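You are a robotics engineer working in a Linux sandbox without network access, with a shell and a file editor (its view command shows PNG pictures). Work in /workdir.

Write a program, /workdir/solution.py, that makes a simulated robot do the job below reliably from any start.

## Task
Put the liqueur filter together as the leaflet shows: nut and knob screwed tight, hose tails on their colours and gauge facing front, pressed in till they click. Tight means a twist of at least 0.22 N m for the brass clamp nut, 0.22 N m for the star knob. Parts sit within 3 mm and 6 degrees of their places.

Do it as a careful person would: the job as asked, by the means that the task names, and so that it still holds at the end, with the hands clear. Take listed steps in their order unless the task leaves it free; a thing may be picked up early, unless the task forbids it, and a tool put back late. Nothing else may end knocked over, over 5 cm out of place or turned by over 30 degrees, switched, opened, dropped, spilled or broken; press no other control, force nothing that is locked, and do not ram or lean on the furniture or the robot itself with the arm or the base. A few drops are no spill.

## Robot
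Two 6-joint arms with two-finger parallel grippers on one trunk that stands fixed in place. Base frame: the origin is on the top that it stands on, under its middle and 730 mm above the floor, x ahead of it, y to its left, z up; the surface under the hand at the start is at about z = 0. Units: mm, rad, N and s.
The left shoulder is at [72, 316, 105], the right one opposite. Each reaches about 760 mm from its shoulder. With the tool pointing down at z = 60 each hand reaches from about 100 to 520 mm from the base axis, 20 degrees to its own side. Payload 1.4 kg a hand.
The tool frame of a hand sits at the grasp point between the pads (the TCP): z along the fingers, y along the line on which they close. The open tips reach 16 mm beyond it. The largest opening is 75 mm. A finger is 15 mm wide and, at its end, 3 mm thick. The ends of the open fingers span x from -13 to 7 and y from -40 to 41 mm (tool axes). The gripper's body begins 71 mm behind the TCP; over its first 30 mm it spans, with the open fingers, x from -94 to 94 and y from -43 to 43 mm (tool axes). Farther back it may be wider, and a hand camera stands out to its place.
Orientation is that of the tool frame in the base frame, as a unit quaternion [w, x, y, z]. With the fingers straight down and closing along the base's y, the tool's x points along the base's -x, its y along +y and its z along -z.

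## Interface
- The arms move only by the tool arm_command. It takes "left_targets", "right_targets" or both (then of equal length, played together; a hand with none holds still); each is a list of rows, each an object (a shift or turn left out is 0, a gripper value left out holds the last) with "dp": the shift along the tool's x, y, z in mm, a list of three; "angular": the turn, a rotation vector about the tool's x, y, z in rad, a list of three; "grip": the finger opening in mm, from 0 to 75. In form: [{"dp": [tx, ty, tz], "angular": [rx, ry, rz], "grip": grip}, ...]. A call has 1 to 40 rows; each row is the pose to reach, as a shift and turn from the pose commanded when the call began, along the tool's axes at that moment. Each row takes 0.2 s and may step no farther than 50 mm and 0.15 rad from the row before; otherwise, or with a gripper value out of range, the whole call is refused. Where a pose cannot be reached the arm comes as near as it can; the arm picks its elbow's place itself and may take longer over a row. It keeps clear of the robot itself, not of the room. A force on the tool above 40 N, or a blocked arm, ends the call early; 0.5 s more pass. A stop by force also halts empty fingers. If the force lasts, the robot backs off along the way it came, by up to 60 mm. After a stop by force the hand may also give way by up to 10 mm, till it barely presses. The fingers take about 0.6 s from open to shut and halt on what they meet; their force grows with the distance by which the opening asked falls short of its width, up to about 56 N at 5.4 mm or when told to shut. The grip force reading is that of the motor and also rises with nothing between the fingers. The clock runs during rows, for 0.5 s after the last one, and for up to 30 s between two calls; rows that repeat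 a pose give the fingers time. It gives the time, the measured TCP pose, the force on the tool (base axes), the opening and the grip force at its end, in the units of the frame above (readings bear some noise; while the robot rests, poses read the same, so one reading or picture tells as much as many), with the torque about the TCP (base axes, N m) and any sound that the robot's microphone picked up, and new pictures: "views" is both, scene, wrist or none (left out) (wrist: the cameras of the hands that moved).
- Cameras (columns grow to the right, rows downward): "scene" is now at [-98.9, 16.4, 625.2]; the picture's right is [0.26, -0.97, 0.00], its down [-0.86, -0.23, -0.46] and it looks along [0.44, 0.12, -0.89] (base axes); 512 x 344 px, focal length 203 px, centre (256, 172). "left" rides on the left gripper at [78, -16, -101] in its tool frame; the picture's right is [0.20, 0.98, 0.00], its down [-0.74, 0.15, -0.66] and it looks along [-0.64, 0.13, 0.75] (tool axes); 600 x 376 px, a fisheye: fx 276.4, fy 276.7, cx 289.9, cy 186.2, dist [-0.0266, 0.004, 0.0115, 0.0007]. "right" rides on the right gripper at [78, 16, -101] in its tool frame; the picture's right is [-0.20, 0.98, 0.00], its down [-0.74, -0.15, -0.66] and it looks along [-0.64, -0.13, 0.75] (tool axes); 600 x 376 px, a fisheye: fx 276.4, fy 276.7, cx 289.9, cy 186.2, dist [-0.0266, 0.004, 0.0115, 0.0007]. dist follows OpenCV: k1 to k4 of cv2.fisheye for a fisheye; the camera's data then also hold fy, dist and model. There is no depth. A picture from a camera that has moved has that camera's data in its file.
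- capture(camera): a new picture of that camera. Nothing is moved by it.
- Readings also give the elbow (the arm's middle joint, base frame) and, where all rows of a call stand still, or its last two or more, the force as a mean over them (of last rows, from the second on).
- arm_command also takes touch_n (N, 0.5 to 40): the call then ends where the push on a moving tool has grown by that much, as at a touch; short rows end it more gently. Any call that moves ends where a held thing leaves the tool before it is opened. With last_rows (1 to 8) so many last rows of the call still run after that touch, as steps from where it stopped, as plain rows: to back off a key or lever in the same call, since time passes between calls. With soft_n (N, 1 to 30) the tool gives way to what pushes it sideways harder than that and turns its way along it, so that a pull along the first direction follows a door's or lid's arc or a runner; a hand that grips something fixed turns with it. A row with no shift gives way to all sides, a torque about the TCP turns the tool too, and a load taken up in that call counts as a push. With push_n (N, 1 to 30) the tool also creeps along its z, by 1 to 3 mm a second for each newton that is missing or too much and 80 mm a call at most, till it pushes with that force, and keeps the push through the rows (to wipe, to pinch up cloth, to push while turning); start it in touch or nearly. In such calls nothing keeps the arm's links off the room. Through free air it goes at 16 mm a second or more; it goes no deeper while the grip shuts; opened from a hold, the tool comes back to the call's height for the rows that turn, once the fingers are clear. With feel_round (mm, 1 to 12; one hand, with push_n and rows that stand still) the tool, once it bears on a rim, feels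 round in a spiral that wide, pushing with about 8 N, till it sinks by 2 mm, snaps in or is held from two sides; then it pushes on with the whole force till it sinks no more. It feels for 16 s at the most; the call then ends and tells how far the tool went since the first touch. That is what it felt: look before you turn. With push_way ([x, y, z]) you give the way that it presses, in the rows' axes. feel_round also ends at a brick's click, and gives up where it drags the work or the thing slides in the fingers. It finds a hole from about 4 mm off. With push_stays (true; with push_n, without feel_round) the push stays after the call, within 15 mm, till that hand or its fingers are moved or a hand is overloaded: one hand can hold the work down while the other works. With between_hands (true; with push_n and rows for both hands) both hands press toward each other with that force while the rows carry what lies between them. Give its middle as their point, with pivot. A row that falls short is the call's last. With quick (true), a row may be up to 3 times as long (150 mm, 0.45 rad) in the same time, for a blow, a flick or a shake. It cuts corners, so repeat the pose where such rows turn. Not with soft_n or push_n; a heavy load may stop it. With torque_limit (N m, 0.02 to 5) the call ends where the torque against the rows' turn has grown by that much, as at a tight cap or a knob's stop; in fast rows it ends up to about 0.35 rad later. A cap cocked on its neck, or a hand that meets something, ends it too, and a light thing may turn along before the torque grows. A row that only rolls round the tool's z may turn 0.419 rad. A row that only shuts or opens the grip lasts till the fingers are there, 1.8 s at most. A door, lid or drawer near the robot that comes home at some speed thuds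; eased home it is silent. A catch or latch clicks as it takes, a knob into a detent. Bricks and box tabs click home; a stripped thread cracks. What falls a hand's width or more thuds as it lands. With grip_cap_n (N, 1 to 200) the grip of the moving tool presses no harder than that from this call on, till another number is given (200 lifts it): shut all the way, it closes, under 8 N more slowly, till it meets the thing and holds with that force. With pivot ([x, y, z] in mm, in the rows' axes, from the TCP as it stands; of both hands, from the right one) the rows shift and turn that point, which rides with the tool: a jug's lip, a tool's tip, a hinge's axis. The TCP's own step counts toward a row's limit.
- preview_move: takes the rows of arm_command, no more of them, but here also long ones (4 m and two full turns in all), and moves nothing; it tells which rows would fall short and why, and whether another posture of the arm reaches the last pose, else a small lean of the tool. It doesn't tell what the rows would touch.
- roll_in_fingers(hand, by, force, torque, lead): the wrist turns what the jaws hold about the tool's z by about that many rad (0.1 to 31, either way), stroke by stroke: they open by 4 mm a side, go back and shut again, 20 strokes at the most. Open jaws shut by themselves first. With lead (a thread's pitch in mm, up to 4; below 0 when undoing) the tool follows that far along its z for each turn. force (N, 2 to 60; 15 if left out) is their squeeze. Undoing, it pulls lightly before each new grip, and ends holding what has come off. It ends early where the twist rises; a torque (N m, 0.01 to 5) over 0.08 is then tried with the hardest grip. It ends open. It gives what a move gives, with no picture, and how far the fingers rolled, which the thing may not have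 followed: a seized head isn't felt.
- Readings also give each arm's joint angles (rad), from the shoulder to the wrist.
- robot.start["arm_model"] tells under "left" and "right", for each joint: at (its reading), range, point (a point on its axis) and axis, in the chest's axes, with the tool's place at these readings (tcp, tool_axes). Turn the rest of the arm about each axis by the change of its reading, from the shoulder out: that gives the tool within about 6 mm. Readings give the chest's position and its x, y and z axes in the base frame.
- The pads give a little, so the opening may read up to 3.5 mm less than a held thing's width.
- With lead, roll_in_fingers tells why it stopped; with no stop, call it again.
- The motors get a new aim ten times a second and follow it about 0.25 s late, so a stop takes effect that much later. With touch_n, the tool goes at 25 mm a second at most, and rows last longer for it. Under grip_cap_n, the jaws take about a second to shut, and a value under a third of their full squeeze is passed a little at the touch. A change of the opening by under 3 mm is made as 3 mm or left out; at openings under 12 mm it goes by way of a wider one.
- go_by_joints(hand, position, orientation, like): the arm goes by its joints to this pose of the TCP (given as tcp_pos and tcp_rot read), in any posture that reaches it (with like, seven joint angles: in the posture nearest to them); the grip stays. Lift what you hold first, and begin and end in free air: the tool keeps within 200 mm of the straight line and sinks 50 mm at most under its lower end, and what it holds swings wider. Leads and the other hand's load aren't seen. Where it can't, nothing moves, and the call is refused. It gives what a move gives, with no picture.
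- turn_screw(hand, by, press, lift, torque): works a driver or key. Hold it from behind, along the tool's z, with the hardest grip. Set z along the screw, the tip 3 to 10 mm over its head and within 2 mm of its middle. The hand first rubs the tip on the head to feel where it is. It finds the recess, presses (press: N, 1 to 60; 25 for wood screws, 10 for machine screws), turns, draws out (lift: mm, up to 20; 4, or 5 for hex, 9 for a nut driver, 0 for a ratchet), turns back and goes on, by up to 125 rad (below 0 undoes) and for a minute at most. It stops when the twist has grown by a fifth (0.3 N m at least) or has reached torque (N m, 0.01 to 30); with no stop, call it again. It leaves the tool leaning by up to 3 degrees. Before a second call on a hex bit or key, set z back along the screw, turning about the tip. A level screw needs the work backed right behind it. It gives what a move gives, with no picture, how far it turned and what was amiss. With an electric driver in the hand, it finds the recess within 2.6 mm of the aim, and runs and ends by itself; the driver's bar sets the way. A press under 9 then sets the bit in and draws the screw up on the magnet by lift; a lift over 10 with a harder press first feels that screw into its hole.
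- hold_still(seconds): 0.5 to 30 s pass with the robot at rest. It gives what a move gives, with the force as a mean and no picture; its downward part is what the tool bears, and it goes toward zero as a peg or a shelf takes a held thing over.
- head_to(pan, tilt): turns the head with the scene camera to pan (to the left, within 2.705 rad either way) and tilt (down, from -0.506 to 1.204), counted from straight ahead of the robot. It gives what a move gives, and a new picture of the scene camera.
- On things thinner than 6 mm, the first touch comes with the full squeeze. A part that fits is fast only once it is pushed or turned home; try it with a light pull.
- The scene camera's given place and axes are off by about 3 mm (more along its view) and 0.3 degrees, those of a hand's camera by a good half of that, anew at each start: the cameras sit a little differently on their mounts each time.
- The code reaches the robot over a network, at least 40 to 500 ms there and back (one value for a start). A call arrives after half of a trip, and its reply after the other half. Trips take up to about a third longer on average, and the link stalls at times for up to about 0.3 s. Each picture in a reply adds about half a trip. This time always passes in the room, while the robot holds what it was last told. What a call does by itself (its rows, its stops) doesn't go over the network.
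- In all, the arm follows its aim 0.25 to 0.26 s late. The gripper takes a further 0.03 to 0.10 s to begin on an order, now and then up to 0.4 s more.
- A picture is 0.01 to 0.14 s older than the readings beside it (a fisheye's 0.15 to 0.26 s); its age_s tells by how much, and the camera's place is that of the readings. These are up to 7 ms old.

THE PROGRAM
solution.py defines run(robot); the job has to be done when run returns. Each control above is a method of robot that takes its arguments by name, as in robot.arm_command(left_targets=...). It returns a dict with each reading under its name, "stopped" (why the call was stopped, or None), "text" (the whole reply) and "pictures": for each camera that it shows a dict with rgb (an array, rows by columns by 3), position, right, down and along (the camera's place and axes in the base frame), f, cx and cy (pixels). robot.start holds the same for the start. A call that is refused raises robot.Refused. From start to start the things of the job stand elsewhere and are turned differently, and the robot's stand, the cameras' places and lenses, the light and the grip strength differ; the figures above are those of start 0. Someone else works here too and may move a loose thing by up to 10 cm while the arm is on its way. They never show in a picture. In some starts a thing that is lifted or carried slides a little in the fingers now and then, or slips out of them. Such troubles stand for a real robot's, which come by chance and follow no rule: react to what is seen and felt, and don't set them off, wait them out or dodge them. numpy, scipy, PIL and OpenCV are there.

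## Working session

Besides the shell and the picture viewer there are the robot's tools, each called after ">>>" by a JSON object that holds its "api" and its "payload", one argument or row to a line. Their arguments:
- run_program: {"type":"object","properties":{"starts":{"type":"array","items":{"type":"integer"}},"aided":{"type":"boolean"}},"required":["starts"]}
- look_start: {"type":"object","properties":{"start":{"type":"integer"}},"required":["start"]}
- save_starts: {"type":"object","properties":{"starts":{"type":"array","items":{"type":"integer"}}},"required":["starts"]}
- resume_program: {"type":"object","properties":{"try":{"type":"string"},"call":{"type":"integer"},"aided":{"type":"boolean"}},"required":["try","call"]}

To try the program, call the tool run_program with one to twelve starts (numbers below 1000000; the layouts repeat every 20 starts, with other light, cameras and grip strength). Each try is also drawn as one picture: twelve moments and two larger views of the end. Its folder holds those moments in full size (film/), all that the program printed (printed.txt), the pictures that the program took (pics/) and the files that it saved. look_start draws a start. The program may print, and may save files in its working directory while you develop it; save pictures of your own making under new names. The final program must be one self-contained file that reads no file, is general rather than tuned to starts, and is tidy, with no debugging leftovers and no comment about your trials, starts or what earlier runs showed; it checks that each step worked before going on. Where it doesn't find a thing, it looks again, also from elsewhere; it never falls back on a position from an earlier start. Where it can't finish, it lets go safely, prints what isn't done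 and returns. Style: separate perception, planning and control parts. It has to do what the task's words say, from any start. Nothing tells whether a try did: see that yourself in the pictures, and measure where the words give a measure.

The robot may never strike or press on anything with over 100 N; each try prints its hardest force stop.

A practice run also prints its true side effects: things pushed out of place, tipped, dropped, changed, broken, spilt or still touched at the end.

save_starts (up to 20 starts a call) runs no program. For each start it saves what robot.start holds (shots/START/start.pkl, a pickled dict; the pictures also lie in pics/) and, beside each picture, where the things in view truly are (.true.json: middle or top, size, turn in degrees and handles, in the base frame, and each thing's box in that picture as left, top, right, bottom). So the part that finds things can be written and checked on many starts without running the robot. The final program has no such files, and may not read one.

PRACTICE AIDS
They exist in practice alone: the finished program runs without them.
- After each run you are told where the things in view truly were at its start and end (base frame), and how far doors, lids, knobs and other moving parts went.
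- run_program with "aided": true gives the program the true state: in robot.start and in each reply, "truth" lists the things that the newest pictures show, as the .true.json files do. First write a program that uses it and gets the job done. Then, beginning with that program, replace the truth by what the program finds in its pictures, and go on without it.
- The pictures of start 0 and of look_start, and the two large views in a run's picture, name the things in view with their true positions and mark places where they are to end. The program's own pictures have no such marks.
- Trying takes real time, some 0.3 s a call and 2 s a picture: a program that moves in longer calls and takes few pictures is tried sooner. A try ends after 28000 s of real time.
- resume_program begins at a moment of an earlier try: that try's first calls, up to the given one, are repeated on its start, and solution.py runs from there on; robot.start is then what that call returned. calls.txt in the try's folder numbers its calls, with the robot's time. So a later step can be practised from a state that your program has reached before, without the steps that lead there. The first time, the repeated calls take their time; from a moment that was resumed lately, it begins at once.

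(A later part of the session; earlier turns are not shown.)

```bash
cd /workdir && sed -n 300,425p src/c_vision.py
```

```text
    image = view.from_above(view.colours[colour], z, CELL) * seen
    distance, _ = offsets_around(radii[1] + 20, CELL)

    def mean(inner, outer):
        kernel = ((distance >= inner) & (distance <= outer)).astype(np.float32)
        kernel /= kernel.sum()
        return cv2.filter2D(image, -1, kernel) / np.maximum(cv2.filter2D(seen, -1, kernel), 0.6)

    scores = cv2.GaussianBlur(mean(*radii) - 0.8 * mean(radii[1] + 8, radii[1] + 20), (0, 0), 0.7)
    points = peaks(scores, table_grid(z, CELL), 7, 0.22, near, reach, most)
    return unit(points - view.pose.p)


def neck_spots(view, near, reach, most=6):
    """Sight rays to where the circles of the clear bowl's neck and shoulder may be."""
    scores = 0
    for z, radii, weight in ((110, (5.8, 13.3), 1.0), (90, (37,), 0.7)):
        image = view.from_above(view.rgb.astype(np.float32), z, 2)
        gx, gy = cv2.Sobel(image, -1, 0, 1, scale=1 / 8), cv2.Sobel(image, -1, 1, 0, scale=1 / 8)
        energy = (gx * gx + gy * gy).sum(-1) + 30
        doubled = ((gx * gx - gy * gy).sum(-1) / energy, 2 * (gx * gy).sum(-1) / energy)
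        for radius in radii:
            distance, angle = offsets_around(radius + 3, 2)
            ring = np.exp(-0.5 * ((distance - radius) / 1.2) ** 2)
            for field, wave in zip(doubled, (np.cos, np.sin)):
                scores = scores + weight * cv2.filter2D(field, -1, ring * wave(2 * angle) / ring.sum())
    points = table_grid(110, 2)
    scores *= view.framed(view.project(points)) & (np.linalg.norm(points - view.pose.p, axis=-1) < 420)
    points = peaks(scores, points, 11, 0.6, near, reach, 3 * most)
    return unit(points[view.shows(points)][:most] - view.pose.p)


def judge(view, kind, sighting):
    """Scores a sighting; zero if the edges or the colours do not bear it out."""
    if sighting.support >= kind.support and sighting.share >= 0.4:
        colour = view.agreement(kind, sighting.pose) if kind.colours else view.clearness(kind.shape, sighting)
        sighting.score = (colour >= 0.55) * (sighting.support + colour) / 2 * (0.8 + 0.2 * sighting.share)
    return sighting


def face_on(eye):
    """How squarely an eye, given in the gauge's frame, sees its front or its back."""
    return abs(unit(eye - UP * GAUGE.middle)[1])


def facing(views, kind, pose):
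    """The pose or, for the gauge, its half turn: whichever has the dial where views of its front or back show it."""
    flipped = pose @ Pose(R=spin(UP, 180))
    views = [view for view in views if kind is GAUGE and face_on(pose.inv(view.pose.p)) > 0.24]
    lead = sum(view.agreement(kind, flipped) - view.agreement(kind, pose) for view in views)
    return flipped if lead > 0.15 else pose


def plausibility(kind, pose):
    """Less than one for a part that would hang in the air on its side."""
    return 1.0 if pose.tilt < 20 else float(np.interp(pose(kind.shape.hull)[:, 2].min(), (11, 17), (1, 0.8)))


def refit(view, kind, pose, sigma, reach=6, axes=np.eye(3)):
    """Fits a part that should be close to a pose. A disc is also tried nearer, as its last groove can pass for its rim."""
    guesses = [pose] + [pose.shifted(unit(view.pose.p - pose.p) * 5)] * (kind is DISC)
    starts = [view.slide(kind.shape, guess, reach, 1 if reach < 8 else 2)[1] for guess in guesses]
    fits = [view.fit(kind.shape, start, sigma, (4, 3, 3, 2, 2), pose, axes) for start in starts]
    seen = max(fits, key=lambda fit: fit.support)
    seen.pose = facing([view], kind, seen.pose)
    return judge(view, kind, seen)


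def like(part, pose):
    """The pose, for a round part without the turn about its axis that nobody can see."""
    return Pose(pose.p, swing(part.pose.axis, pose.axis) @ part.pose.R) if part.kind.round else pose


def squared(kind, pose):
    """The pose, for a round part that is not upright turned about its axis so that its y is level."""
    if not kind.round or not 5 < pose.tilt < 175:
        return pose
    across = unit(cross(UP, pose.axis))
    return Pose(pose.p, np.c_[cross(across, pose.axis), across, pose.axis])


def track(view, part, pose, reach=10, may_lean=True):
    """Fits a part that stands or lies near a pose. It counts as upright unless a lean fits clearly better."""
    kind = part.kind
    seen = refit(view, kind, pose, spread(5, 3, 7, 10), reach)
    if seen.pose.tilt < (14 if may_lean else 25):
        erect = seen.pose.turned(swing(seen.pose.axis, UP), seen.pose(kind.shape.ball[0]))
        standing = refit(view, kind, erect, spread(5, 3, 0.2, 10), 3)
        seen = standing if seen.pose.tilt < 7 or standing.support > seen.support - (0.07 if may_lean else 0.25) else seen
    seen.pose = like(part, seen.pose)
    seen.score *= plausibility(kind, seen.pose)
    return seen


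def track_load(view, load):
    """Fits the part in the hand. It counts as unmoved unless a slide fits clearly better.

    A fitting shows so few edges that it has to fit badly before a slide is considered.
    """
    expected = view.tool @ load.pose
    tilt, enough = (1.2, 0.42) if load.kind in FITTINGS else (0.5, 0.72)
    seen = refit(view, load.kind, expected, spread(2.5, 2.5, tilt, 0.8), 5)
    if seen.support < enough:
        pivoted = [expected.turned(spin(view.tool.R[:, 1], angle), view.tool(PAD_POINT)) for angle in range(-42, 43, 6)]
        slid = sorted((view.slide(load.kind.shape, pose, 20) for pose in pivoted), key=lambda trial: -trial[0])
        sigma = np.r_[3, 3, 3, np.radians([2 * tilt, 4, 2 * tilt])]
        fits = [refit(view, load.kind, pose, sigma, 2, view.tool.R) for _, pose in slid[:3]]
        better = [fit for fit in fits if fit.support > seen.support + 0.12 and fit.evidence > 1.1 * seen.evidence]
        seen = max([seen] + better, key=lambda fit: fit.evidence)
    return seen


def along_ray(view, ray, rests, point):
    """Resting poses, each shifted level so that a point of the part lies on a sight ray."""
    return [rest.shifted(view.at_height(ray, rest(point)[2]) - rest(point)) for rest in rests]


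def rested(view, kind, pose, floor):
    """A part's pose, moved along the line of sight up out of what it lies on or, for a fitting, onto the rack."""
    middle, points = pose(UP * kind.middle), pose(kind.shape.hull)
    lowest = points[:, 2].min()
    lift = max(np.quantile(floor(points[points[:, 2] < lowest + 1.5], 0.1), 0.7) - lowest, 0)
    if kind in FITTINGS and pose.tilt < 15 and pose.p[2] < RACK_TOP + 10:
        lift = RACK_TOP - pose.p[2]
    return pose.shifted((view.pose.p - middle) * lift / (view.pose.p[2] - middle[2]))
```

```bash
cd /workdir && cat src/f_scout.py
```

```text
from e_control import *
# ======================================================================================
# Moving about and looking
# ======================================================================================


class Mover:
    """Moves the arms among the known things."""

    def __init__(self, robot):
        self.link, self.world = Link(robot), World()
        self.arms = [Arm(self.link, hand) for hand in HANDS]
        self.arms[0].other, self.arms[1].other = self.arms[::-1]
        self.choose_parking()

    def choose_parking(self):
        for arm in self.arms:
            arm.parking = parking(self.world, arm)

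    def raise_arms(self):
        for arm in self.arms:
            high = raised(arm, arm.q, 200)
            arm.follow([*np.linspace(arm.q, high, 5)[1:], *np.linspace(high, arm.parking, 12)[1:]], grip=75)

    def travel(self, arm, goal, grip=None, picture=True):
        """Takes the arm to a posture by a free way. Gives the last reply."""
        if goal is None:
            raise Trouble("a place is out of reach")
        space, width = Space(self.world, arm), max(arm.width, grip or 0)
        stops = space.route(arm.q, goal, width, arm.load)
        tight = [space.gap(q, width, arm.load) < 27 for q in stops]
        path = []
        for i in range(1, len(stops)):
            path += list(np.linspace(stops[i - 1], stops[i], 13)[1:])
            last = i == len(stops) - 1
            if last or any(tight[i - 1:i + 2]):
                near = len(path) == 12 and norm(arm.chain.pose(stops[i]).p - arm.pose.p) < 90
                options = {"rest": 1, "views": "wrist"} if last and picture else {}
                reply, path = arm.follow(path, 20 if near else 35, grip=grip, **options), []
                if reply["short"]:
                    note("short", reply["stopped"], [k for k in reply if "reach" in k])
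                    arm.back_off()
                    raise Trouble(f"the {arm.hand} arm was stopped on its way")
        return reply

    def park(self, arm):
        if np.abs(arm.parking - arm.q).max() > 0.06:
            self.travel(arm, arm.parking, picture=False)

    def withdraw(self, arm, distance=45):
        """Takes the open hand away from what it has let go. Gives the reply, with a picture."""
        return arm.follow(Space(self.world, arm).way_out(arm.width, distance), 15, rest=1, views="wrist")


class Scout(Mover):
    """Finds out where things are and keeps the world up to date."""

    FAR, NEAR = (230, 205, 19), (165, 170, 0)
    INNER = ((-85, NEAR), (-30, NEAR), (-35, FAR), (0, FAR))
    OUTER = ((35, FAR), (30, NEAR), (85, NEAR), (125, NEAR))
    ROUND_THE_FOOT = [(azimuth, (165, 165, 0, roll)) for azimuth, roll in ((-85, 95), (-25, 95), (35, 95), (35, -95), (95, -95))]

    def __init__(self, robot):
        super().__init__(robot)
        self.earlier = None

    def look(self, arm, reply=None, without=None):
        """A hand camera's view, in which the mounted parts hide other things."""
        view = arm.view(reply)
        view.blockers += [(part.kind.shape, part.pose) for part in self.world.parts if part.mounted and part is not without]
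        return view

    def look_from(self, arm, azimuth, reach, height, pitch, roll=0):
        """The view from a place around an arm's foot, as a list that is empty if it cannot get there."""
        postures = (arm.joints(radial_pose(arm, azimuth, reach, height, pitch + lean, roll * arm.side)) for lean in (0, 3, 6, 9))
        q = next((q for q in postures if q is not None), None)
        if q is None or arm.load or Space(self.world, arm, other_parked=True).gap(q, 75) < 12:
            return []
        self.park(arm.other)
        try:
            return [self.look(arm, self.travel(arm, q, 75))]
        except NoWay:
            return []

    def look_round(self, stations, aside=0):
        return [view for arm in self.arms for azimuth, place in stations
                for view in self.look_from(arm, arm.side * (azimuth + aside), *place)]

    def look_at(self, place, asides=(0,)):
        """Views of a place on the table: from the nearer arm and from low down, if nothing is in the way."""
        stations = []
        for arm in sorted(self.arms, key=lambda arm: norm(flat(place) - arm.chain.foot)):
            azimuth, reach = heading(place - arm.chain.foot), norm(flat(place) - arm.chain.foot)
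            if reach < 560 or not stations:
                stations += [(arm, azimuth, max(reach - 30, 150), 170, 0)] * (reach < 320)
                stations += [(arm, azimuth, np.clip(reach - back, 170, 440), height, pitch)
                             for back, height, pitch in ((128, 205, 19), (175, 245, 26))]
        views = []
        for aside in asides:
            views += next(filter(None, (self.look_from(arm, azimuth + aside, *rest) for arm, azimuth, *rest in stations)), [])
        return views

    def head_view(self, pan):
        picture = self.link.call("head_to", pan=pan, tilt=1.05)["pictures"]["scene"]
        return View(picture, camera_pose(picture))

    def overview(self):
        """The head's view of the table, with the outlines of the parked arms and the known parts."""
        for arm in self.arms:
            self.park(arm)
        view = self.head_view(0)
        view.outlines = [part.pose(part.kind.shape.hull) for part in self.world.parts]
        view.outlines += [outline for arm in self.arms for outline in arm_outlines(arm)]
        return view

    def locate_base(self):
        """The base's pose as the head's camera has it, or None."""
        for pan in (0, 0.3, -0.3, 0.6, -0.6):
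            seen = find_base(self.head_view(pan), self.world.assembly(), self.world.base)
            if seen:
                note("located", seen.support, seen.pose.p, seen.pose.yaw)
                return Pose(flat(seen.pose.p), spin(UP, seen.pose.yaw))
        return None

    def study_base(self, arm):
        """Views of the base with the wrist in several postures. They also tell the camera's true place."""
        base = self.world.base
        azimuth, reach, views = heading(base.p - arm.chain.foot), min(norm(base.p - arm.chain.foot), 470), []
        for aside, back, height, pitch, roll in ((0, 90, 215, 22, 0), (14, 130, 210, 19, -30), (-10, 40, 225, 29, 25)):
            q = arm.joints(radial_pose(arm, azimuth + aside, reach - back, height, pitch, -roll))
            if q is not None:
                views.append(arm.view(self.travel(arm, q)))
        self.park(arm)
        arm.mount = camera_mount(arm.hand, arm.given_mount, [View(self.link.start["pictures"][arm.hand], Pose()), *views])
        return [arm.view_at(view.picture, view.angles) for view in views]

    def calibrate(self, views, reach, marks=()):
        """Finds the arms' joint errors from views of the base and of landmarks. Gives the views set right."""
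        rolls = range(-(reach // 4), reach // 4 + 1, 2)
        sightings = [(view, view.seek(BASE, self.world.base, spread(30, 30, 8, 8), reach, rolls)) for view in views]
        sightings = [(view, seen) for view, seen in sightings if seen.support > 0.55 and seen.share > 0.5]
        note("cal", [(view.arm.hand[0], round(seen.support, 2)) for view, seen in sightings], len(marks))
        if {view.arm for view, _ in sightings} != set(self.arms):
            raise Trouble("a hand's camera did not find the base")
        errors, self.world.base = arm_errors(self.arms, sightings, self.world.base, marks)
        for arm, error in errors.items():
            note("errors", np.degrees(error[0]), error[1])
            arm.correct(*error)
        return [view.arm.view_at(view.picture, view.angles) for view in views]

    def missing(self, kind):
        """How many parts of a kind are not accounted for."""
        return kind.count - sum(part.kind is kind for part in self.world.parts + [a.load for a in self.arms if a.load])

    def take_stock(self, views, kind, rays=()):
        """Adds the missing parts of a kind that some views show. An unsure find gets a closer look first.

        Once the work has begun, the parts may have fallen.
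        """
        world, examined = self.world, []
        things, doubts = world.things() + PLATES, [place for other, place in world.doubts if other is kind]
        while True:
            views = [view.hidden_by(BASE, world.base) for view in views]
            guesses = guesses_after_fall(views, kind, things, world.base, self.earlier, rays) if self.earlier else ()
            found = inventory(views, kind, things, self.missing(kind), world, guesses, doubts)
            note("found", kind.name, [(part.middle, round(part.pose.tilt)) for part in found])
            unsure = [part.middle for part in found if not part.sure and all(norm(part.middle - p) > 30 for p in examined)]
            if not unsure or len(examined) == 3:
                break
            examined.append(unsure[0])
            views += self.look_at(unsure[0], (-5, 7))
        world.parts += found

    def survey(self):
        """Finds the base, the boards and the parts, and calibrates the arms on them."""
        world = self.world
        world.base = self.locate_base()
        if not world.base:
            raise Trouble("the filter's base is nowhere to be seen")
        views = self.calibrate([view for arm in self.arms for view in self.study_base(arm)], 32)
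        views += self.look_round(self.INNER)
        world.add_boards(find_boards(views, []))
        self.choose_parking()
        views += self.look_round(self.OUTER)
        views = self.calibrate(views, 16, landmarks(views))
        for view in views:
            keep(view)
        for kind in filter(self.missing, KINDS):
            self.take_stock(views, kind)
        world.add_boards(find_boards(views, world.parts))
        self.choose_parking()
        for kind in KINDS:
            self.search(kind)

    def search(self, kind, near=None):
        """Looks for a missing part: where the table has changed, near a place, on the base and then all over."""
        left = self.missing(kind) - 1
        if left < 0:
            return
        rays = changes(self.earlier, self.overview(), self.world.within)[:3] if self.earlier else []
        places = [self.earlier.at_height(ray, SPOT_HEIGHT) for ray in rays] + [near] * (near is not None)
        note("changes", places)
        looks = [partial(self.look_at, place, (-14, 14)) for place in places]
        looks += [partial(self.look_round, self.INNER + self.OUTER, 14), partial(self.look_at, self.world.base.p, (-14, 5, 21)),
                  partial(self.look_round, self.ROUND_THE_FOOT), partial(self.look_round, self.INNER + self.OUTER, -14)]
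        for look in takewhile(lambda _: self.missing(kind) > left, looks):
            views = look()
            for view in views[:3]:
                keep(view)
            self.take_stock(views, kind, rays)

    def see_base(self, view, shape=BASE):
        """The base's pose as a hand camera has it. If little more than the rod is in sight, only its bearing counts."""
        base = self.world.base
        _, start = view.slide(shape, base, 14)
        seen = view.fit(shape, start, spread(6, 2, 0.4, 2), (8, 6, 5, 4, 3, 2, 2), base)
        note("base", round(seen.support, 2), round(seen.share, 2), seen.count, seen.pose.minus(base) * DEG)
        keep(view, [(BASE, seen.pose)])
        off_rod = (np.linalg.norm(view.visible_edges(shape, seen.pose)[0][:, :2], axis=1) > 10).sum()
        if seen.share < 0.15 and (seen.support < 0.65 or off_rod < 25):
            side, moved = unit(cross(UP, base.p - view.pose.p)), seen.pose(UP * THREAD_TOP) - base(UP * THREAD_TOP)
            return base.shifted(side * (side @ moved) * (seen.support > 0.5 and seen.count > 25))
        if seen.support < 0.42:
            raise Trouble("the base is not where it was")
        self.world.move_base(seen.pose)
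        return seen.pose

    def see_part(self, view, part, reach):
        """Looks for a loose part where it should be, or else nearby, and updates its pose. Tells whether it has moved."""
        kind, before, port = part.kind, part.pose, self.world.port_under(part)
        if port is not None:
            self.see_standing(view, part, port)
            return False
        may_lean = kind not in FITTINGS and not self.world.on_bare_table(part)
        seen = track(view.hidden_by(BASE, self.world.base), part, before, reach, may_lean)
        if seen.score < 0.6 or before.tilt > 45 and reach > 8:
            for other in find_parts(view, kind, self.world.things(part) + PLATES, part.middle)[:1]:
                unturned = before.shifted(other.pose(UP * kind.middle) - before(UP * kind.middle))
                fits = ((seen, 0.04), (track(view, part, unturned, 3, may_lean), 0.03), (other, 0))
                seen = max(fits, key=lambda option: option[0].score + option[1])[0]
        note("see", kind.name, seen.score, seen.support, seen.share, seen.pose.minus(before) * DEG)
        keep(view, [(kind.shape, seen.pose)])
        coloured = kind.colours and seen.support > 0.4 and view.agreement(kind, seen.pose) > 0.6
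        if not (seen.score or seen.support > 0.65 or coloured):
            self.world.doubts.append((kind, part.middle))
            raise self.world.lose(part, "the camera does not find")
        part.pose = like(part, seen.pose)
        step = part.pose.minus(before)
        if norm(step[:3]) < 12 and norm(step[3:]) < 0.25:
            return False
        part.pose, part.moves = squared(kind, part.pose), part.moves + 1
        if seen.score < 0.55:
            raise self.world.lose(part, "something has moved")
        return True

    def see_standing(self, view, part, port):
        """Updates the pose of a fitting that stands loosely in a port. The port tells its place better than its outline."""
        part.pose = Pose(self.world.base(port + LOOSE_IN_PORT[part.kind]), spin(UP, part.pose.yaw))
        expected, seen, colour = self.see_on_base(view, part)
        if seen.support < 0.4 and colour < 0.6:
            raise self.world.lose(part, "the port does not show")
        part.pose = like(part, Pose(expected.p, spin(UP, seen.pose.yaw)))

    def see_load(self, arm, view):
        """Measures how the held part sits in the hand; tells whether it is there."""
        load = arm.load
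        seen = track_load(view, load)
        pose = view.tool.inv @ seen.pose
        note("load", seen.support, seen.share, pose.minus(load.pose) * DEG)
        keep(view, [(load.kind.shape, seen.pose)])
        found = seen.support > 0.75 * load.kind.support and arm.is_full
        if found:
            load.pose = like(load, pose)
        return found

    def aim(self, arm, reply, seat):
        """Measures the load and the base in one view; gives a seat on the base as that view has it."""
        load = arm.load
        nut = self.world.mounted(NUT)[0] if load.kind is BOWL else None
        view = self.look(arm, reply, nut)
        if not self.see_load(arm, view):
            raise Trouble(f"the {load.kind.name} has slid in the hand")
        held = [(load.kind.shape, view.tool @ load.pose)] * (load.kind is not BOWL)
        view.blockers += held
        base = self.see_base(view, BASE_WITH_NUT if nut else BASE)
        if load.kind is KNOB:
            view.blockers = view.blockers[:1] + held
            _, start = view.slide(NECK, base, 8, 1)
            neck = view.fit(NECK, start, spread(4, 2, 0.1, 0.1), (4, 3, 2, 2), base)
            note("neck", neck.support, neck.share, neck.pose(seat.p) - base(seat.p))
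            keep(view, [(NECK, neck.pose)])
            base = neck.pose if neck.support > 0.45 else base
        return base @ seat

    def see_on_base(self, view, part):
        """A part's place on the base as a view has it, the part's sighting there and how well its colours agree."""
        seat = self.world.base.inv @ part.pose
        view.blockers.append((part.kind.shape, part.pose))
        expected = self.see_base(view) @ seat
        view.blockers.pop()
        seen = refit(view, part.kind, expected, spread(1.5, 0.7, 0.5, 5), 4)
        colour = view.agreement(part.kind, seen.pose) if part.kind.colours else 1.0
        note("seated", colour, seen.support, seen.share, seen.pose.minus(expected) * DEG)
        keep(view, [(part.kind.shape, seen.pose)])
        return expected, seen, colour

    def is_seated(self, view, part):
        """Whether a view shows a part that counts as mounted at its place."""
        expected, seen, colour = self.see_on_base(view, part)
        off = seen.pose.p - expected.p
        shown = seen.support > min(0.4, part.kind.support) and colour > (0.45 if part.kind in STACK else 0.2)
        return shown and norm(off[:2]) < 5 and abs(off[2]) < 5
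```

```bash
cd /workdir && cat src/g_job.py
```

```text
from f_scout import *
# ======================================================================================
# The job
# ======================================================================================


class Job(Scout):
    """The leaflet's steps, each with its checks and its retries."""

    TRIES, TWIST = 9, 0.45

    def __init__(self, robot):
        super().__init__(robot)
        self.shunned, self.last_seen = [], {}

    # ---------------------------------------------------------------- getting ready

    def bring_base(self):
        """Slides the base by its sleeve to where the hands can work on it from above."""
        world = self.world
        for _ in range(5):
            shift, gain = base_shift(world, self.arms)
            note("spot", world.base.p, world.base.yaw, shift, gain)
            arm, R = haul_grip(world, self.arms, world.base.p + shift)
            if gain < 1.2 or not arm:
                break
            self.park(arm.other)
            ready = arm.joints(sleeve_hold(world.base.p, R).shifted(-R[:, 2] * 80), 0)
            self.see_base(self.look(arm, self.travel(arm, ready, 50)))
            arm.settle(sleeve_hold(world.base.p, R), 1.5)
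            arm.squeeze(200)
            arm.haul(sleeve_hold(world.base.p + shift + unit(shift) * 8, R))
            world.move_base(Pose(arm.pose(SLEEVE_POINT), world.base.R))
            arm.release(60)
            arm.line(arm.pose.shifted(-R[:, 2] * 60 + UP * 60), 25)
            self.park(arm)
            world.move_base(self.locate_base() or world.base)
        self.earlier = self.overview()

    # ---------------------------------------------------------------- taking and putting down

    def grip(self, move):
        """Shuts the fingers on a part, guided by the hand's camera.

        A grasp that fails is shunned from then on, unless the part has merely turned out to be elsewhere.
        """
        arm, part, grasp = move.arm, move.part, move.grasp

        def target(back=0.0):
            return part.pose @ grasp.tool @ Pose(-UP * back)

        def sight(reply, reach):
            if self.see_part(self.look(arm, reply), part, reach):
                if part.moves % 2:
                    self.shunned.pop()
                raise Trouble(f"the {part.kind.name} has moved")

        self.park(arm.other)
        arm.resync()
        self.shunned.append((arm, target()))
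        sight(self.travel(arm, arm.joints(target(APPROACH), 0), grasp.opening), 10)
        sight(arm.settle(target(26), 3, views="wrist"), 6)
        skim = 2.0 * (Space(self.world, arm).over_floor(target(), grasp.opening) < 2)
        arm.line(target().shifted(-UP * skim), 5, dither=True)
        held, arrived = centred(arm.pose, part.pose, grasp), norm(arm.pose.p - target().p) < 10
        note("at", arm.pose.minus(target()) * DEG)
        if arrived:
            arm.squeeze(part.kind.squeeze)
        note("width", arm.width, arm.reading("grip_force"))
        if not arrived or not -7 < arm.width - grasp.width < 4:
            arm.release(grasp.opening)
            self.withdraw(arm)
            raise self.world.lose(part, "the fingers missed")
        self.world.parts.remove(part)
        arm.load, arm.held_width, arm.taken_from, part.pose = part, arm.width, part.pose, held
        self.shunned.pop()

    def take(self, move):
        arm = move.arm
        self.grip(move)
        reply = arm.line(arm.pose.shifted(UP * 25), 10, rest=1, views="wrist")
        if reply["short"] or not self.see_load(arm, self.look(arm, reply)):
            raise Trouble(f"the {move.part.kind.name} did not come up with the hand")

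    def let_go(self, arm, pose, mounted):
        """Opens the hand and takes it away; the load is noted at a pose. Gives the view of it."""
        part = arm.load
        arm.release(opened(arm.held_width + 2))
        part.pose, part.mounted = pose, mounted
        self.world.parts.append(part)
        return self.look(arm, self.withdraw(arm), part)

    def hover(self, arm, pose, height):
        """Brings the load to a little more than a height over a pose."""
        tool = pose.shifted(UP * height) @ arm.load.pose.inv
        q = arm.joints(tool, -0.02)
        self.park(arm.other)
        return self.travel(arm, None if q is None else raised(arm, q, tool.p[2] + 12))

    def way_to(self, arm, goal):
        """How the load, as it is held, can be brought to a goal; or None."""
        spaces = (Space(self.world, arm, other_parked=True, slack=slack) for slack in (0, 1))
        return next(filter(None, (placing(space, arm.load.pose, arm.held_width, goal) for space in spaces)), None)

    def put_down(self, arm, *goals):
        """Sets the load on the table or stands it in a port: at the first of some goals that it can get to."""
        part = arm.load
        goal, way = next(((goal, way) for goal in goals for way in [self.way_to(arm, goal)] if way), (None, None))
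        if not way:
            raise Trouble(f"the {part.kind.name} cannot be put down as it is held")
        if goal.on_base:
            self.enter_port(arm, way.seat, goal.entry)
        else:
            self.see_load(arm, self.look(arm, self.hover(arm, way.seat, goal.entry)))
            arm.settle(way.seat.shifted(UP * (way.release + 12)) @ part.pose.inv, 2)
            arm.carry(way.seat.shifted(UP * (way.release - 2)), 3, dither=True)
        self.see_part(self.let_go(arm, arm.pose @ part.pose, False), part, 8)
        part.pose = squared(part.kind, part.pose)

    def refuges(self, arm):
        """The goals at which a hand can get rid of its load, the best first."""
        world, part = self.world, arm.load
        goals = [stand_goal(world, part)] * (part.kind in FITTINGS)
        as_held = [arm.taken_from.R, (arm.pose @ part.pose).R, hand_turn(0, 10) @ part.pose.R]
        for lies, drop in ((part.kind.lies, 9), (as_held, 24)):
            goals.append(Goal(table_seats(world, [arm], part, lies), 40, drop, on_base=False))
        return goals

    def next_move(self, kind, goal):
        """Finds a part of a kind and plans its next move toward a goal."""
        world = self.world
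        if kind in self.last_seen or not world.loose(kind):
            self.search(kind, self.last_seen.pop(kind, None))
        if not world.loose(kind):
            raise Trouble(f"the {kind.name} is nowhere to be seen")
        planners = (Planner(world, self.arms, self.shunned, slack) for slack in (0, 0.6))
        move = next(filter(None, (planner.next_move(world.loose(kind), goal) for planner in planners)), None)
        if not move:
            raise world.lose(world.loose(kind)[0], "no hand can take")
        note("plan", kind.name, move.part.middle, move.arm.hand, move.cost, move.grasp.family, move.grasp.opening, "direct" if move.goal is goal else "stand" if move.goal.on_base else "table")
        return move

    def fetch(self, kind, goal):
        """Gets a part into a hand so that it can go to its goal. Gives the arm and the way."""
        for _ in range(6):
            for arm in self.arms:
                if arm.load:
                    way = arm.load.kind is kind and self.way_to(arm, goal)
                    if way:
                        return arm, way
                    self.put_down(arm, *self.refuges(arm))
            move = self.next_move(kind, goal)
            self.take(move)
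            if move.goal is not goal:
                self.put_down(move.arm, move.goal, *self.refuges(move.arm))
        raise Trouble(f"no grasp of the {kind.name} would do")

    def line_up(self, arm, seat, height, reply=None, aside=0.0, tolerance=1.0):
        """Steers the load by sight to a height over a seat on the base; gives the seat as last seen.

        The camera is least sure of how far away the seat is, so a new try aims a little nearer or farther.
        """
        def aimed(reply):
            seen = self.aim(arm, reply, seat)
            return seen.shifted(unit(flat(seen.p - arm.pose(arm.mount.p))) * aside)

        load, seen = arm.load, aimed(reply)
        for _ in range(4):
            reply = arm.settle(seen.shifted(UP * height) @ load.pose.inv, tries=1, views="wrist")
            if reply["short"]:
                raise Trouble(f"the hand with the {load.kind.name} was stopped")
            seen = aimed(reply)
            off = (arm.pose @ load.pose).minus(seen.shifted(UP * height))
            note("off", off * DEG)
            if norm(off[:2]) < tolerance and abs(off[2]) < 2.5 and norm(off[3:]) < 0.04:
                break
        return seen

    # ---------------------------------------------------------------- the steps

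    def stack(self, kind, height, drop=0):
        """Lets a part down over the rod. Discs and pads are let go as soon as they are on the sleeve."""
        world, goal = self.world, stack_goal(kind, height) if kind in STACK else rod_goal(height, drop)
        if kind in self.last_seen and self.find_on_rod(kind, height):
            return
        hanging = [part for part in world.loose(kind) if world.on_rod(part.pose)]
        arm = self.unhook(hanging[0], goal) if hanging else self.thread_on(*self.fetch(kind, goal), goal.entry)
        part = arm.load
        if not self.is_seated(self.let_go(arm, world.base @ Pose(UP * height), True), part):
            raise world.lose(part, "the rod does not show")

    def thread_on(self, arm, way, entry):
        """Takes the load down along the rod. The seal and the bowl are wide enough to be lined up on the way."""
        kind = arm.load.kind
        reply, heights = self.hover(arm, self.world.base @ way.seat, entry), {SEAL: (42,), BOWL: (74, 42)}.get(kind, ())
        if heights:
            seat = self.aim(arm, reply, way.seat)
            arm.settle(seat.shifted(UP * entry) @ arm.load.pose.inv, 3)
            for height in heights:
                reply = arm.carry(seat.shifted(UP * height), 8, dither=True, views="wrist")
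                seat = self.line_up(arm, way.seat, height, reply, tolerance=1.2 if height == heights[-1] else 2.5)
        else:
            seat = self.line_up(arm, way.seat, entry, reply, tolerance=1.0 if kind is NUT else 1.6)
            below = seat.shifted(UP * (entry - 22))
            if not self.has_sunk(arm, arm.carry(below, 5, dither=True, views="wrist"), below):
                raise Trouble(f"the {kind.name} caught on the rod's end")
        if kind in LEDGES:
            self.pass_ledge(arm, seat, way.seat.p[2])
        if kind not in STACK:
            arm.line(seat.shifted(UP * way.release) @ arm.load.pose.inv, 5, dither=True)
        return arm

    def has_sunk(self, arm, reply, place):
        """Whether the camera shows that the load's bore has got down to a place on all sides."""
        part = arm.load
        if reply["short"] or not self.see_load(arm, self.look(arm, reply)):
            raise Trouble(f"the {part.kind.name} has slid in the hand")
        pose = arm.pose @ part.pose
        note("down", place.p[2], pose.p[2] - place.p[2], pose.tilt, arm.reading("ft_force"))
        return pose.p[2] + 9 * norm(pose.axis[:2]) - place.p[2] < 4.5

    def pass_ledge(self, arm, seat, height):
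        """Stirs the load down toward a height, past the ledge on which its bore may catch.

        A part that has caught is lifted and levelled. The next try aims toward the side that was
        held up or, if it has stayed level, a little nearer to the camera or farther from it.
        Where the seat lies just below the ledge, only a lean tells that the part has caught.
        """
        part, shift, ledge = arm.load, np.zeros(3), LEDGES[arm.load.kind]
        high, low = (Pose(flat(seat.p) + UP * z, seat.R) for z in (ledge + 4, max(ledge - 7, height - 2)))
        for aside in (3, -3, 0):
            arm.carry(high.shifted(shift), 5, dither=True)
            sink = high.p[2] - low.p[2] - 1
            reply = arm.stir(low.shifted(shift) @ part.pose.inv, 6 if part.kind is BOWL else 4, sink, views="wrist")
            sunk, lean = self.has_sunk(arm, reply, low), flat((arm.pose @ part.pose).axis)
            if sunk or height > ledge - 4.5 and norm(lean) < 0.06:
                return
            shift = -1.5 * unit(lean) if norm(lean) > 0.06 else aside * cross(UP, arm.pose.R[:, 1])
        raise Trouble(f"the {part.kind.name} caught on the rod")

    def unhook(self, part, goal):
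        """Grips a part that hangs on the rod and takes it further down. Gives the arm."""
        move = Planner(self.world, self.arms, self.shunned, 0.6).direct(part, goal)
        if not move:
            raise Trouble(f"no hand can free the {part.kind.name} on the rod")
        level = swing(part.pose.axis, UP) @ part.pose.R
        self.grip(move)
        self.pass_ledge(move.arm, Pose(self.world.base.p, level), goal.seats[0].p[2])
        return move.arm

    def find_on_rod(self, kind, height):
        """Tells whether a missing part has come to rest at its place; takes note if it hangs higher on the rod."""
        world = self.world
        part = Part(kind, world.base @ Pose(UP * height), True)
        if norm(flat(self.last_seen[kind] - part.pose.p)) > 70:
            return False
        views = self.look_at(world.base.p, (-12, 12))
        if not views or not all([self.is_seated(view, part) for view in views]):
            part = find_hanging(views, kind, world.base) if kind in STACK else None
            if not part:
                return False
        world.parts.append(part)
        del self.last_seen[kind]
        return part.mounted

    def start_knob(self):
        """Sets the knob on the rod's end and turns it until its thread holds."""
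        goal = rod_goal(KNOB_SEAT, THREAD_TRAVEL, 70)
        arm, way = self.fetch(KNOB, goal)
        reply = self.hover(arm, self.world.base @ way.seat, goal.entry)
        for aside in (0, 1.8, -1.8, 0, 3.2, -3.2):
            seat, reply = self.line_up(arm, way.seat, goal.entry, reply, aside, 0.8), None
            arm.carry(seat.shifted(UP * 4), 1.5, dither=True)
            start, middle = arm.pose, arm.pose(arm.load.pose.p)
            note("knob at", middle - seat.p)
            path = [arm.joints(start.turned(spin(UP, -angle), middle), -0.04) for angle in range(5, 71, 5)]
            arm.follow([arm.q] + [q for q in path if q is not None], 30, push=-UP * 6)
            if not arm.gives_to_pull(6):
                self.let_go(arm, self.world.base @ Pose(UP * (KNOB_SEAT + THREAD_TRAVEL)), True)
                return
            arm.line(arm.pose.shifted(UP * 6), 5)
        raise Trouble("the knob's thread did not take")

    def tighten(self, kind, seat, height, depth):
        """Screws a part down stroke by stroke, held at a height and so deep between the pads, till it is tight."""
        world, part = self.world, self.world.mounted(kind)[0]
        strokes = plan_strokes(world, self.arms, world.base(UP * height), depth)
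        arm = strokes.arm
        note("strokes", arm.hand, strokes.pitch, strokes.sweep)
        self.park(arm.other)
        ready = raised(arm, arm.joints(strokes.tool(0), 0), height + 35)
        strokes.point = self.see_base(self.look(arm, self.travel(arm, ready, 58)))(UP * height)
        arm.settle(strokes.tool(0), 1.0)
        tight = False
        for _ in range(int(3600 / (2 * strokes.sweep))):
            arm.follow(strokes.arc(strokes.sweep), 40)
            arm.squeeze(15)
            if not 30 < arm.width < 44:
                strokes.point = strokes.point + UP * (2 if arm.width > 30 else -2)
                arm.stay(grip=58)
                if abs(strokes.point[2] - height) > 8:
                    break
                continue
            stopped = arm.follow(strokes.arc(-strokes.sweep, strokes.sweep / 90), 30, torque_limit=0.2)["stopped"]
            note("stroke", round(strokes.angle), arm.width, stopped, arm.reading("ft_force"), arm.reading("wrist_torque")[2])
            arm.stay(grip=52)
            tight = bool(stopped) and self.pull_tight(strokes)
            if tight:
                break
        arm.release(58)
        arm.follow(strokes.arc(0), 40)
        self.withdraw(arm)
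        if not tight:
            raise Trouble(f"the {kind.name} did not get tight")
        part.pose = world.base @ Pose(UP * seat)
        self.earlier = self.overview()

    def pull_tight(self, strokes):
        """Turns on in small steps with the hardest grip; tells whether the wanted twist was reached."""
        arm, half = strokes.arm, min(strokes.sweep, 30)
        arm.follow(strokes.arc(half + 6), 40)
        idle = arm.follow(strokes.arc(half), 10, rest=2)[arm.hand + "_wrist_torque"][2]
        arm.squeeze(200)
        for angle in np.arange(half - 2, -half, -2.0):
            arm.follow([arm.joints(strokes.tool(angle), -0.1)], rest=2)
            twist = arm.reading("wrist_torque")[2] - max(idle, 0)
            note("twist", round(strokes.angle, 1), idle, twist, arm.width)
            if twist > self.TWIST:
                break
        arm.relax()
        arm.stay(grip=52)
        return twist > self.TWIST

    def enter_port(self, arm, seat, entry):
        """Brings the held fitting's spigot into its port. Gives the seat as it was seen."""
        def height():
            return (arm.pose @ arm.load.pose).p[2] - seen.p[2]

        arm.squeeze(200)
        reply = self.hover(arm, self.world.base @ seat, entry)
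        for aside in (0, 2.5, -2.5, 5, -5, 7.5):
            seen, reply = self.line_up(arm, seat, 17, reply, aside, 0.8), None
            arm.carry(seen.shifted(UP * 3), 1.2, dither=True)
            note("entered", height())
            if height() > 6:
                arm.carry(seen.shifted(UP * 6), 2, push=-UP * 9, rest=2)
                arm.relax()
                note("pushed", height())
            if height() < 8:
                return seen
            arm.carry(seen.shifted(UP * 19), 4)
        raise Trouble(f"the {arm.load.kind.name} did not enter its port")

    def plug(self, kind):
        """Presses a fitting into its port till it clicks."""
        goal = port_goal(kind)
        arm, way = self.fetch(kind, goal)
        part, clicks = arm.load, self.link.clicks
        seat = self.enter_port(arm, way.seat, goal.entry)
        for force in (6, 12, 17, 22, 27, 31, 35):
            if self.link.clicks == clicks:
                arm.line(seat @ part.pose.inv, 3, push=-UP * force, rest=2)
                note("press", force, (arm.pose @ part.pose).minus(seat) * DEG, arm.reading("ft_force"))
        arm.relax()
        if self.link.clicks == clicks:
            arm.line(arm.pose.shifted(UP * 25), 5)
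            raise Trouble(f"the {kind.name} did not click")
        self.is_seated(self.let_go(arm, self.world.base @ way.seat, True), part)

    def steps(self):
        """What is to be done, in the leaflet's order."""
        def step(name, action, *arguments):
            return name, lambda: action(*arguments)

        steps = [step("find the parts", self.survey), step("draw the base near", self.bring_base),
                 step("lay in the seal", self.stack, SEAL, DECK, 32)]
        for i, (kind, height) in enumerate(zip(STACK, STACK_HEIGHTS)):
            steps.append(step(f"stack {kind.name} {i // 2 + 1}", self.stack, kind, height))
        steps += [step("put on the clamp nut", self.stack, NUT, NUT_SEAT + THREAD_TRAVEL + 2, 6),
                  step("tighten the clamp nut", self.tighten, NUT, NUT_SEAT, NUT_SEAT + 12.5, 8),
                  step("put on the bowl", self.stack, BOWL, BOWL_SEAT, 4),
                  step("start the star knob", self.start_knob),
                  step("tighten the star knob", self.tighten, KNOB, KNOB_SEAT, KNOB_SEAT + 20, -3)]
        return steps + [step(f"press in the {kind.name}", self.plug, kind) for kind in FITTINGS]

    # ---------------------------------------------------------------- when things go wrong

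    def free_hand(self, arm):
        """Gets a hand clear. A load is lifted off the rod, and laid down for a new grasp if this one is in doubt."""
        if arm.push.any():
            arm.relax()
        if arm.load and not arm.holds():
            self.last_seen[arm.load.kind] = arm.pose.p
            arm.release(opened(arm.held_width))
        if arm.load and self.world.on_rod(arm.pose @ arm.load.pose):
            arm.line(arm.pose.shifted(UP * (ROD_TOP + 9 - (arm.pose @ arm.load.pose).p[2])), 10)
        self.park(arm)
        arm.resync()
        arm.mishaps += bool(arm.load)
        if arm.load and (not self.see_load(arm, self.look(arm)) or arm.mishaps == 2):
            self.put_down(arm, *self.refuges(arm)[-2:])
            self.park(arm)

    def recover(self, trouble):
        """Takes note of what was lost, gets the hands clear and checks where the base stands."""
        if isinstance(trouble, Lost):
            self.last_seen[trouble.kind] = trouble.place
        for arm in self.arms:
            self.free_hand(arm)
        base = self.world.base and self.locate_base()
        if base and (norm(base.p - self.world.base.p) > 10 or abs(wrap(base.yaw - self.world.base.yaw)) > 5):
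            self.world.move_base(base)

    def attempt(self, name, action):
        """Tries a step until it works; tells whether it did."""
        trouble = None
        for _ in range(self.TRIES):
            try:
                if trouble:
                    self.recover(trouble)
                action()
                return True
            except Exception as new:
                trouble = new
                print(f"{name}: {trouble}")
                note("TROUBLE", name, trouble if isinstance(trouble, Trouble) else "CRASH " + TB())
        return False

    def finish(self):
        """Sets down whatever is still held and takes the hands clear."""
        for arm in self.arms:
            self.attempt("take the hand clear", lambda: self.free_hand(arm))
        for arm in self.arms:
            self.attempt("set down a part", lambda: arm.load and self.put_down(arm, *self.refuges(arm)))
            self.attempt("take the hand clear", lambda: self.park(arm))

    def work(self):
        """Goes through the steps. Each needs those before it, except that no fitting needs another."""
        steps = self.steps()
        ordered, free = steps[:-len(FITTINGS)], steps[-len(FITTINGS):]
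        self.raise_arms()
        done = list(takewhile(lambda step: self.attempt(*step), ordered))
        if done == ordered:
            done += [step for step in free if self.attempt(*step)]
        self.finish()
        undone = [step[0] for step in steps if step not in done]
        print("Not done: " + ", ".join(undone) if undone else "The filter is put together.")


def run(robot):
    Job(robot).work()
```

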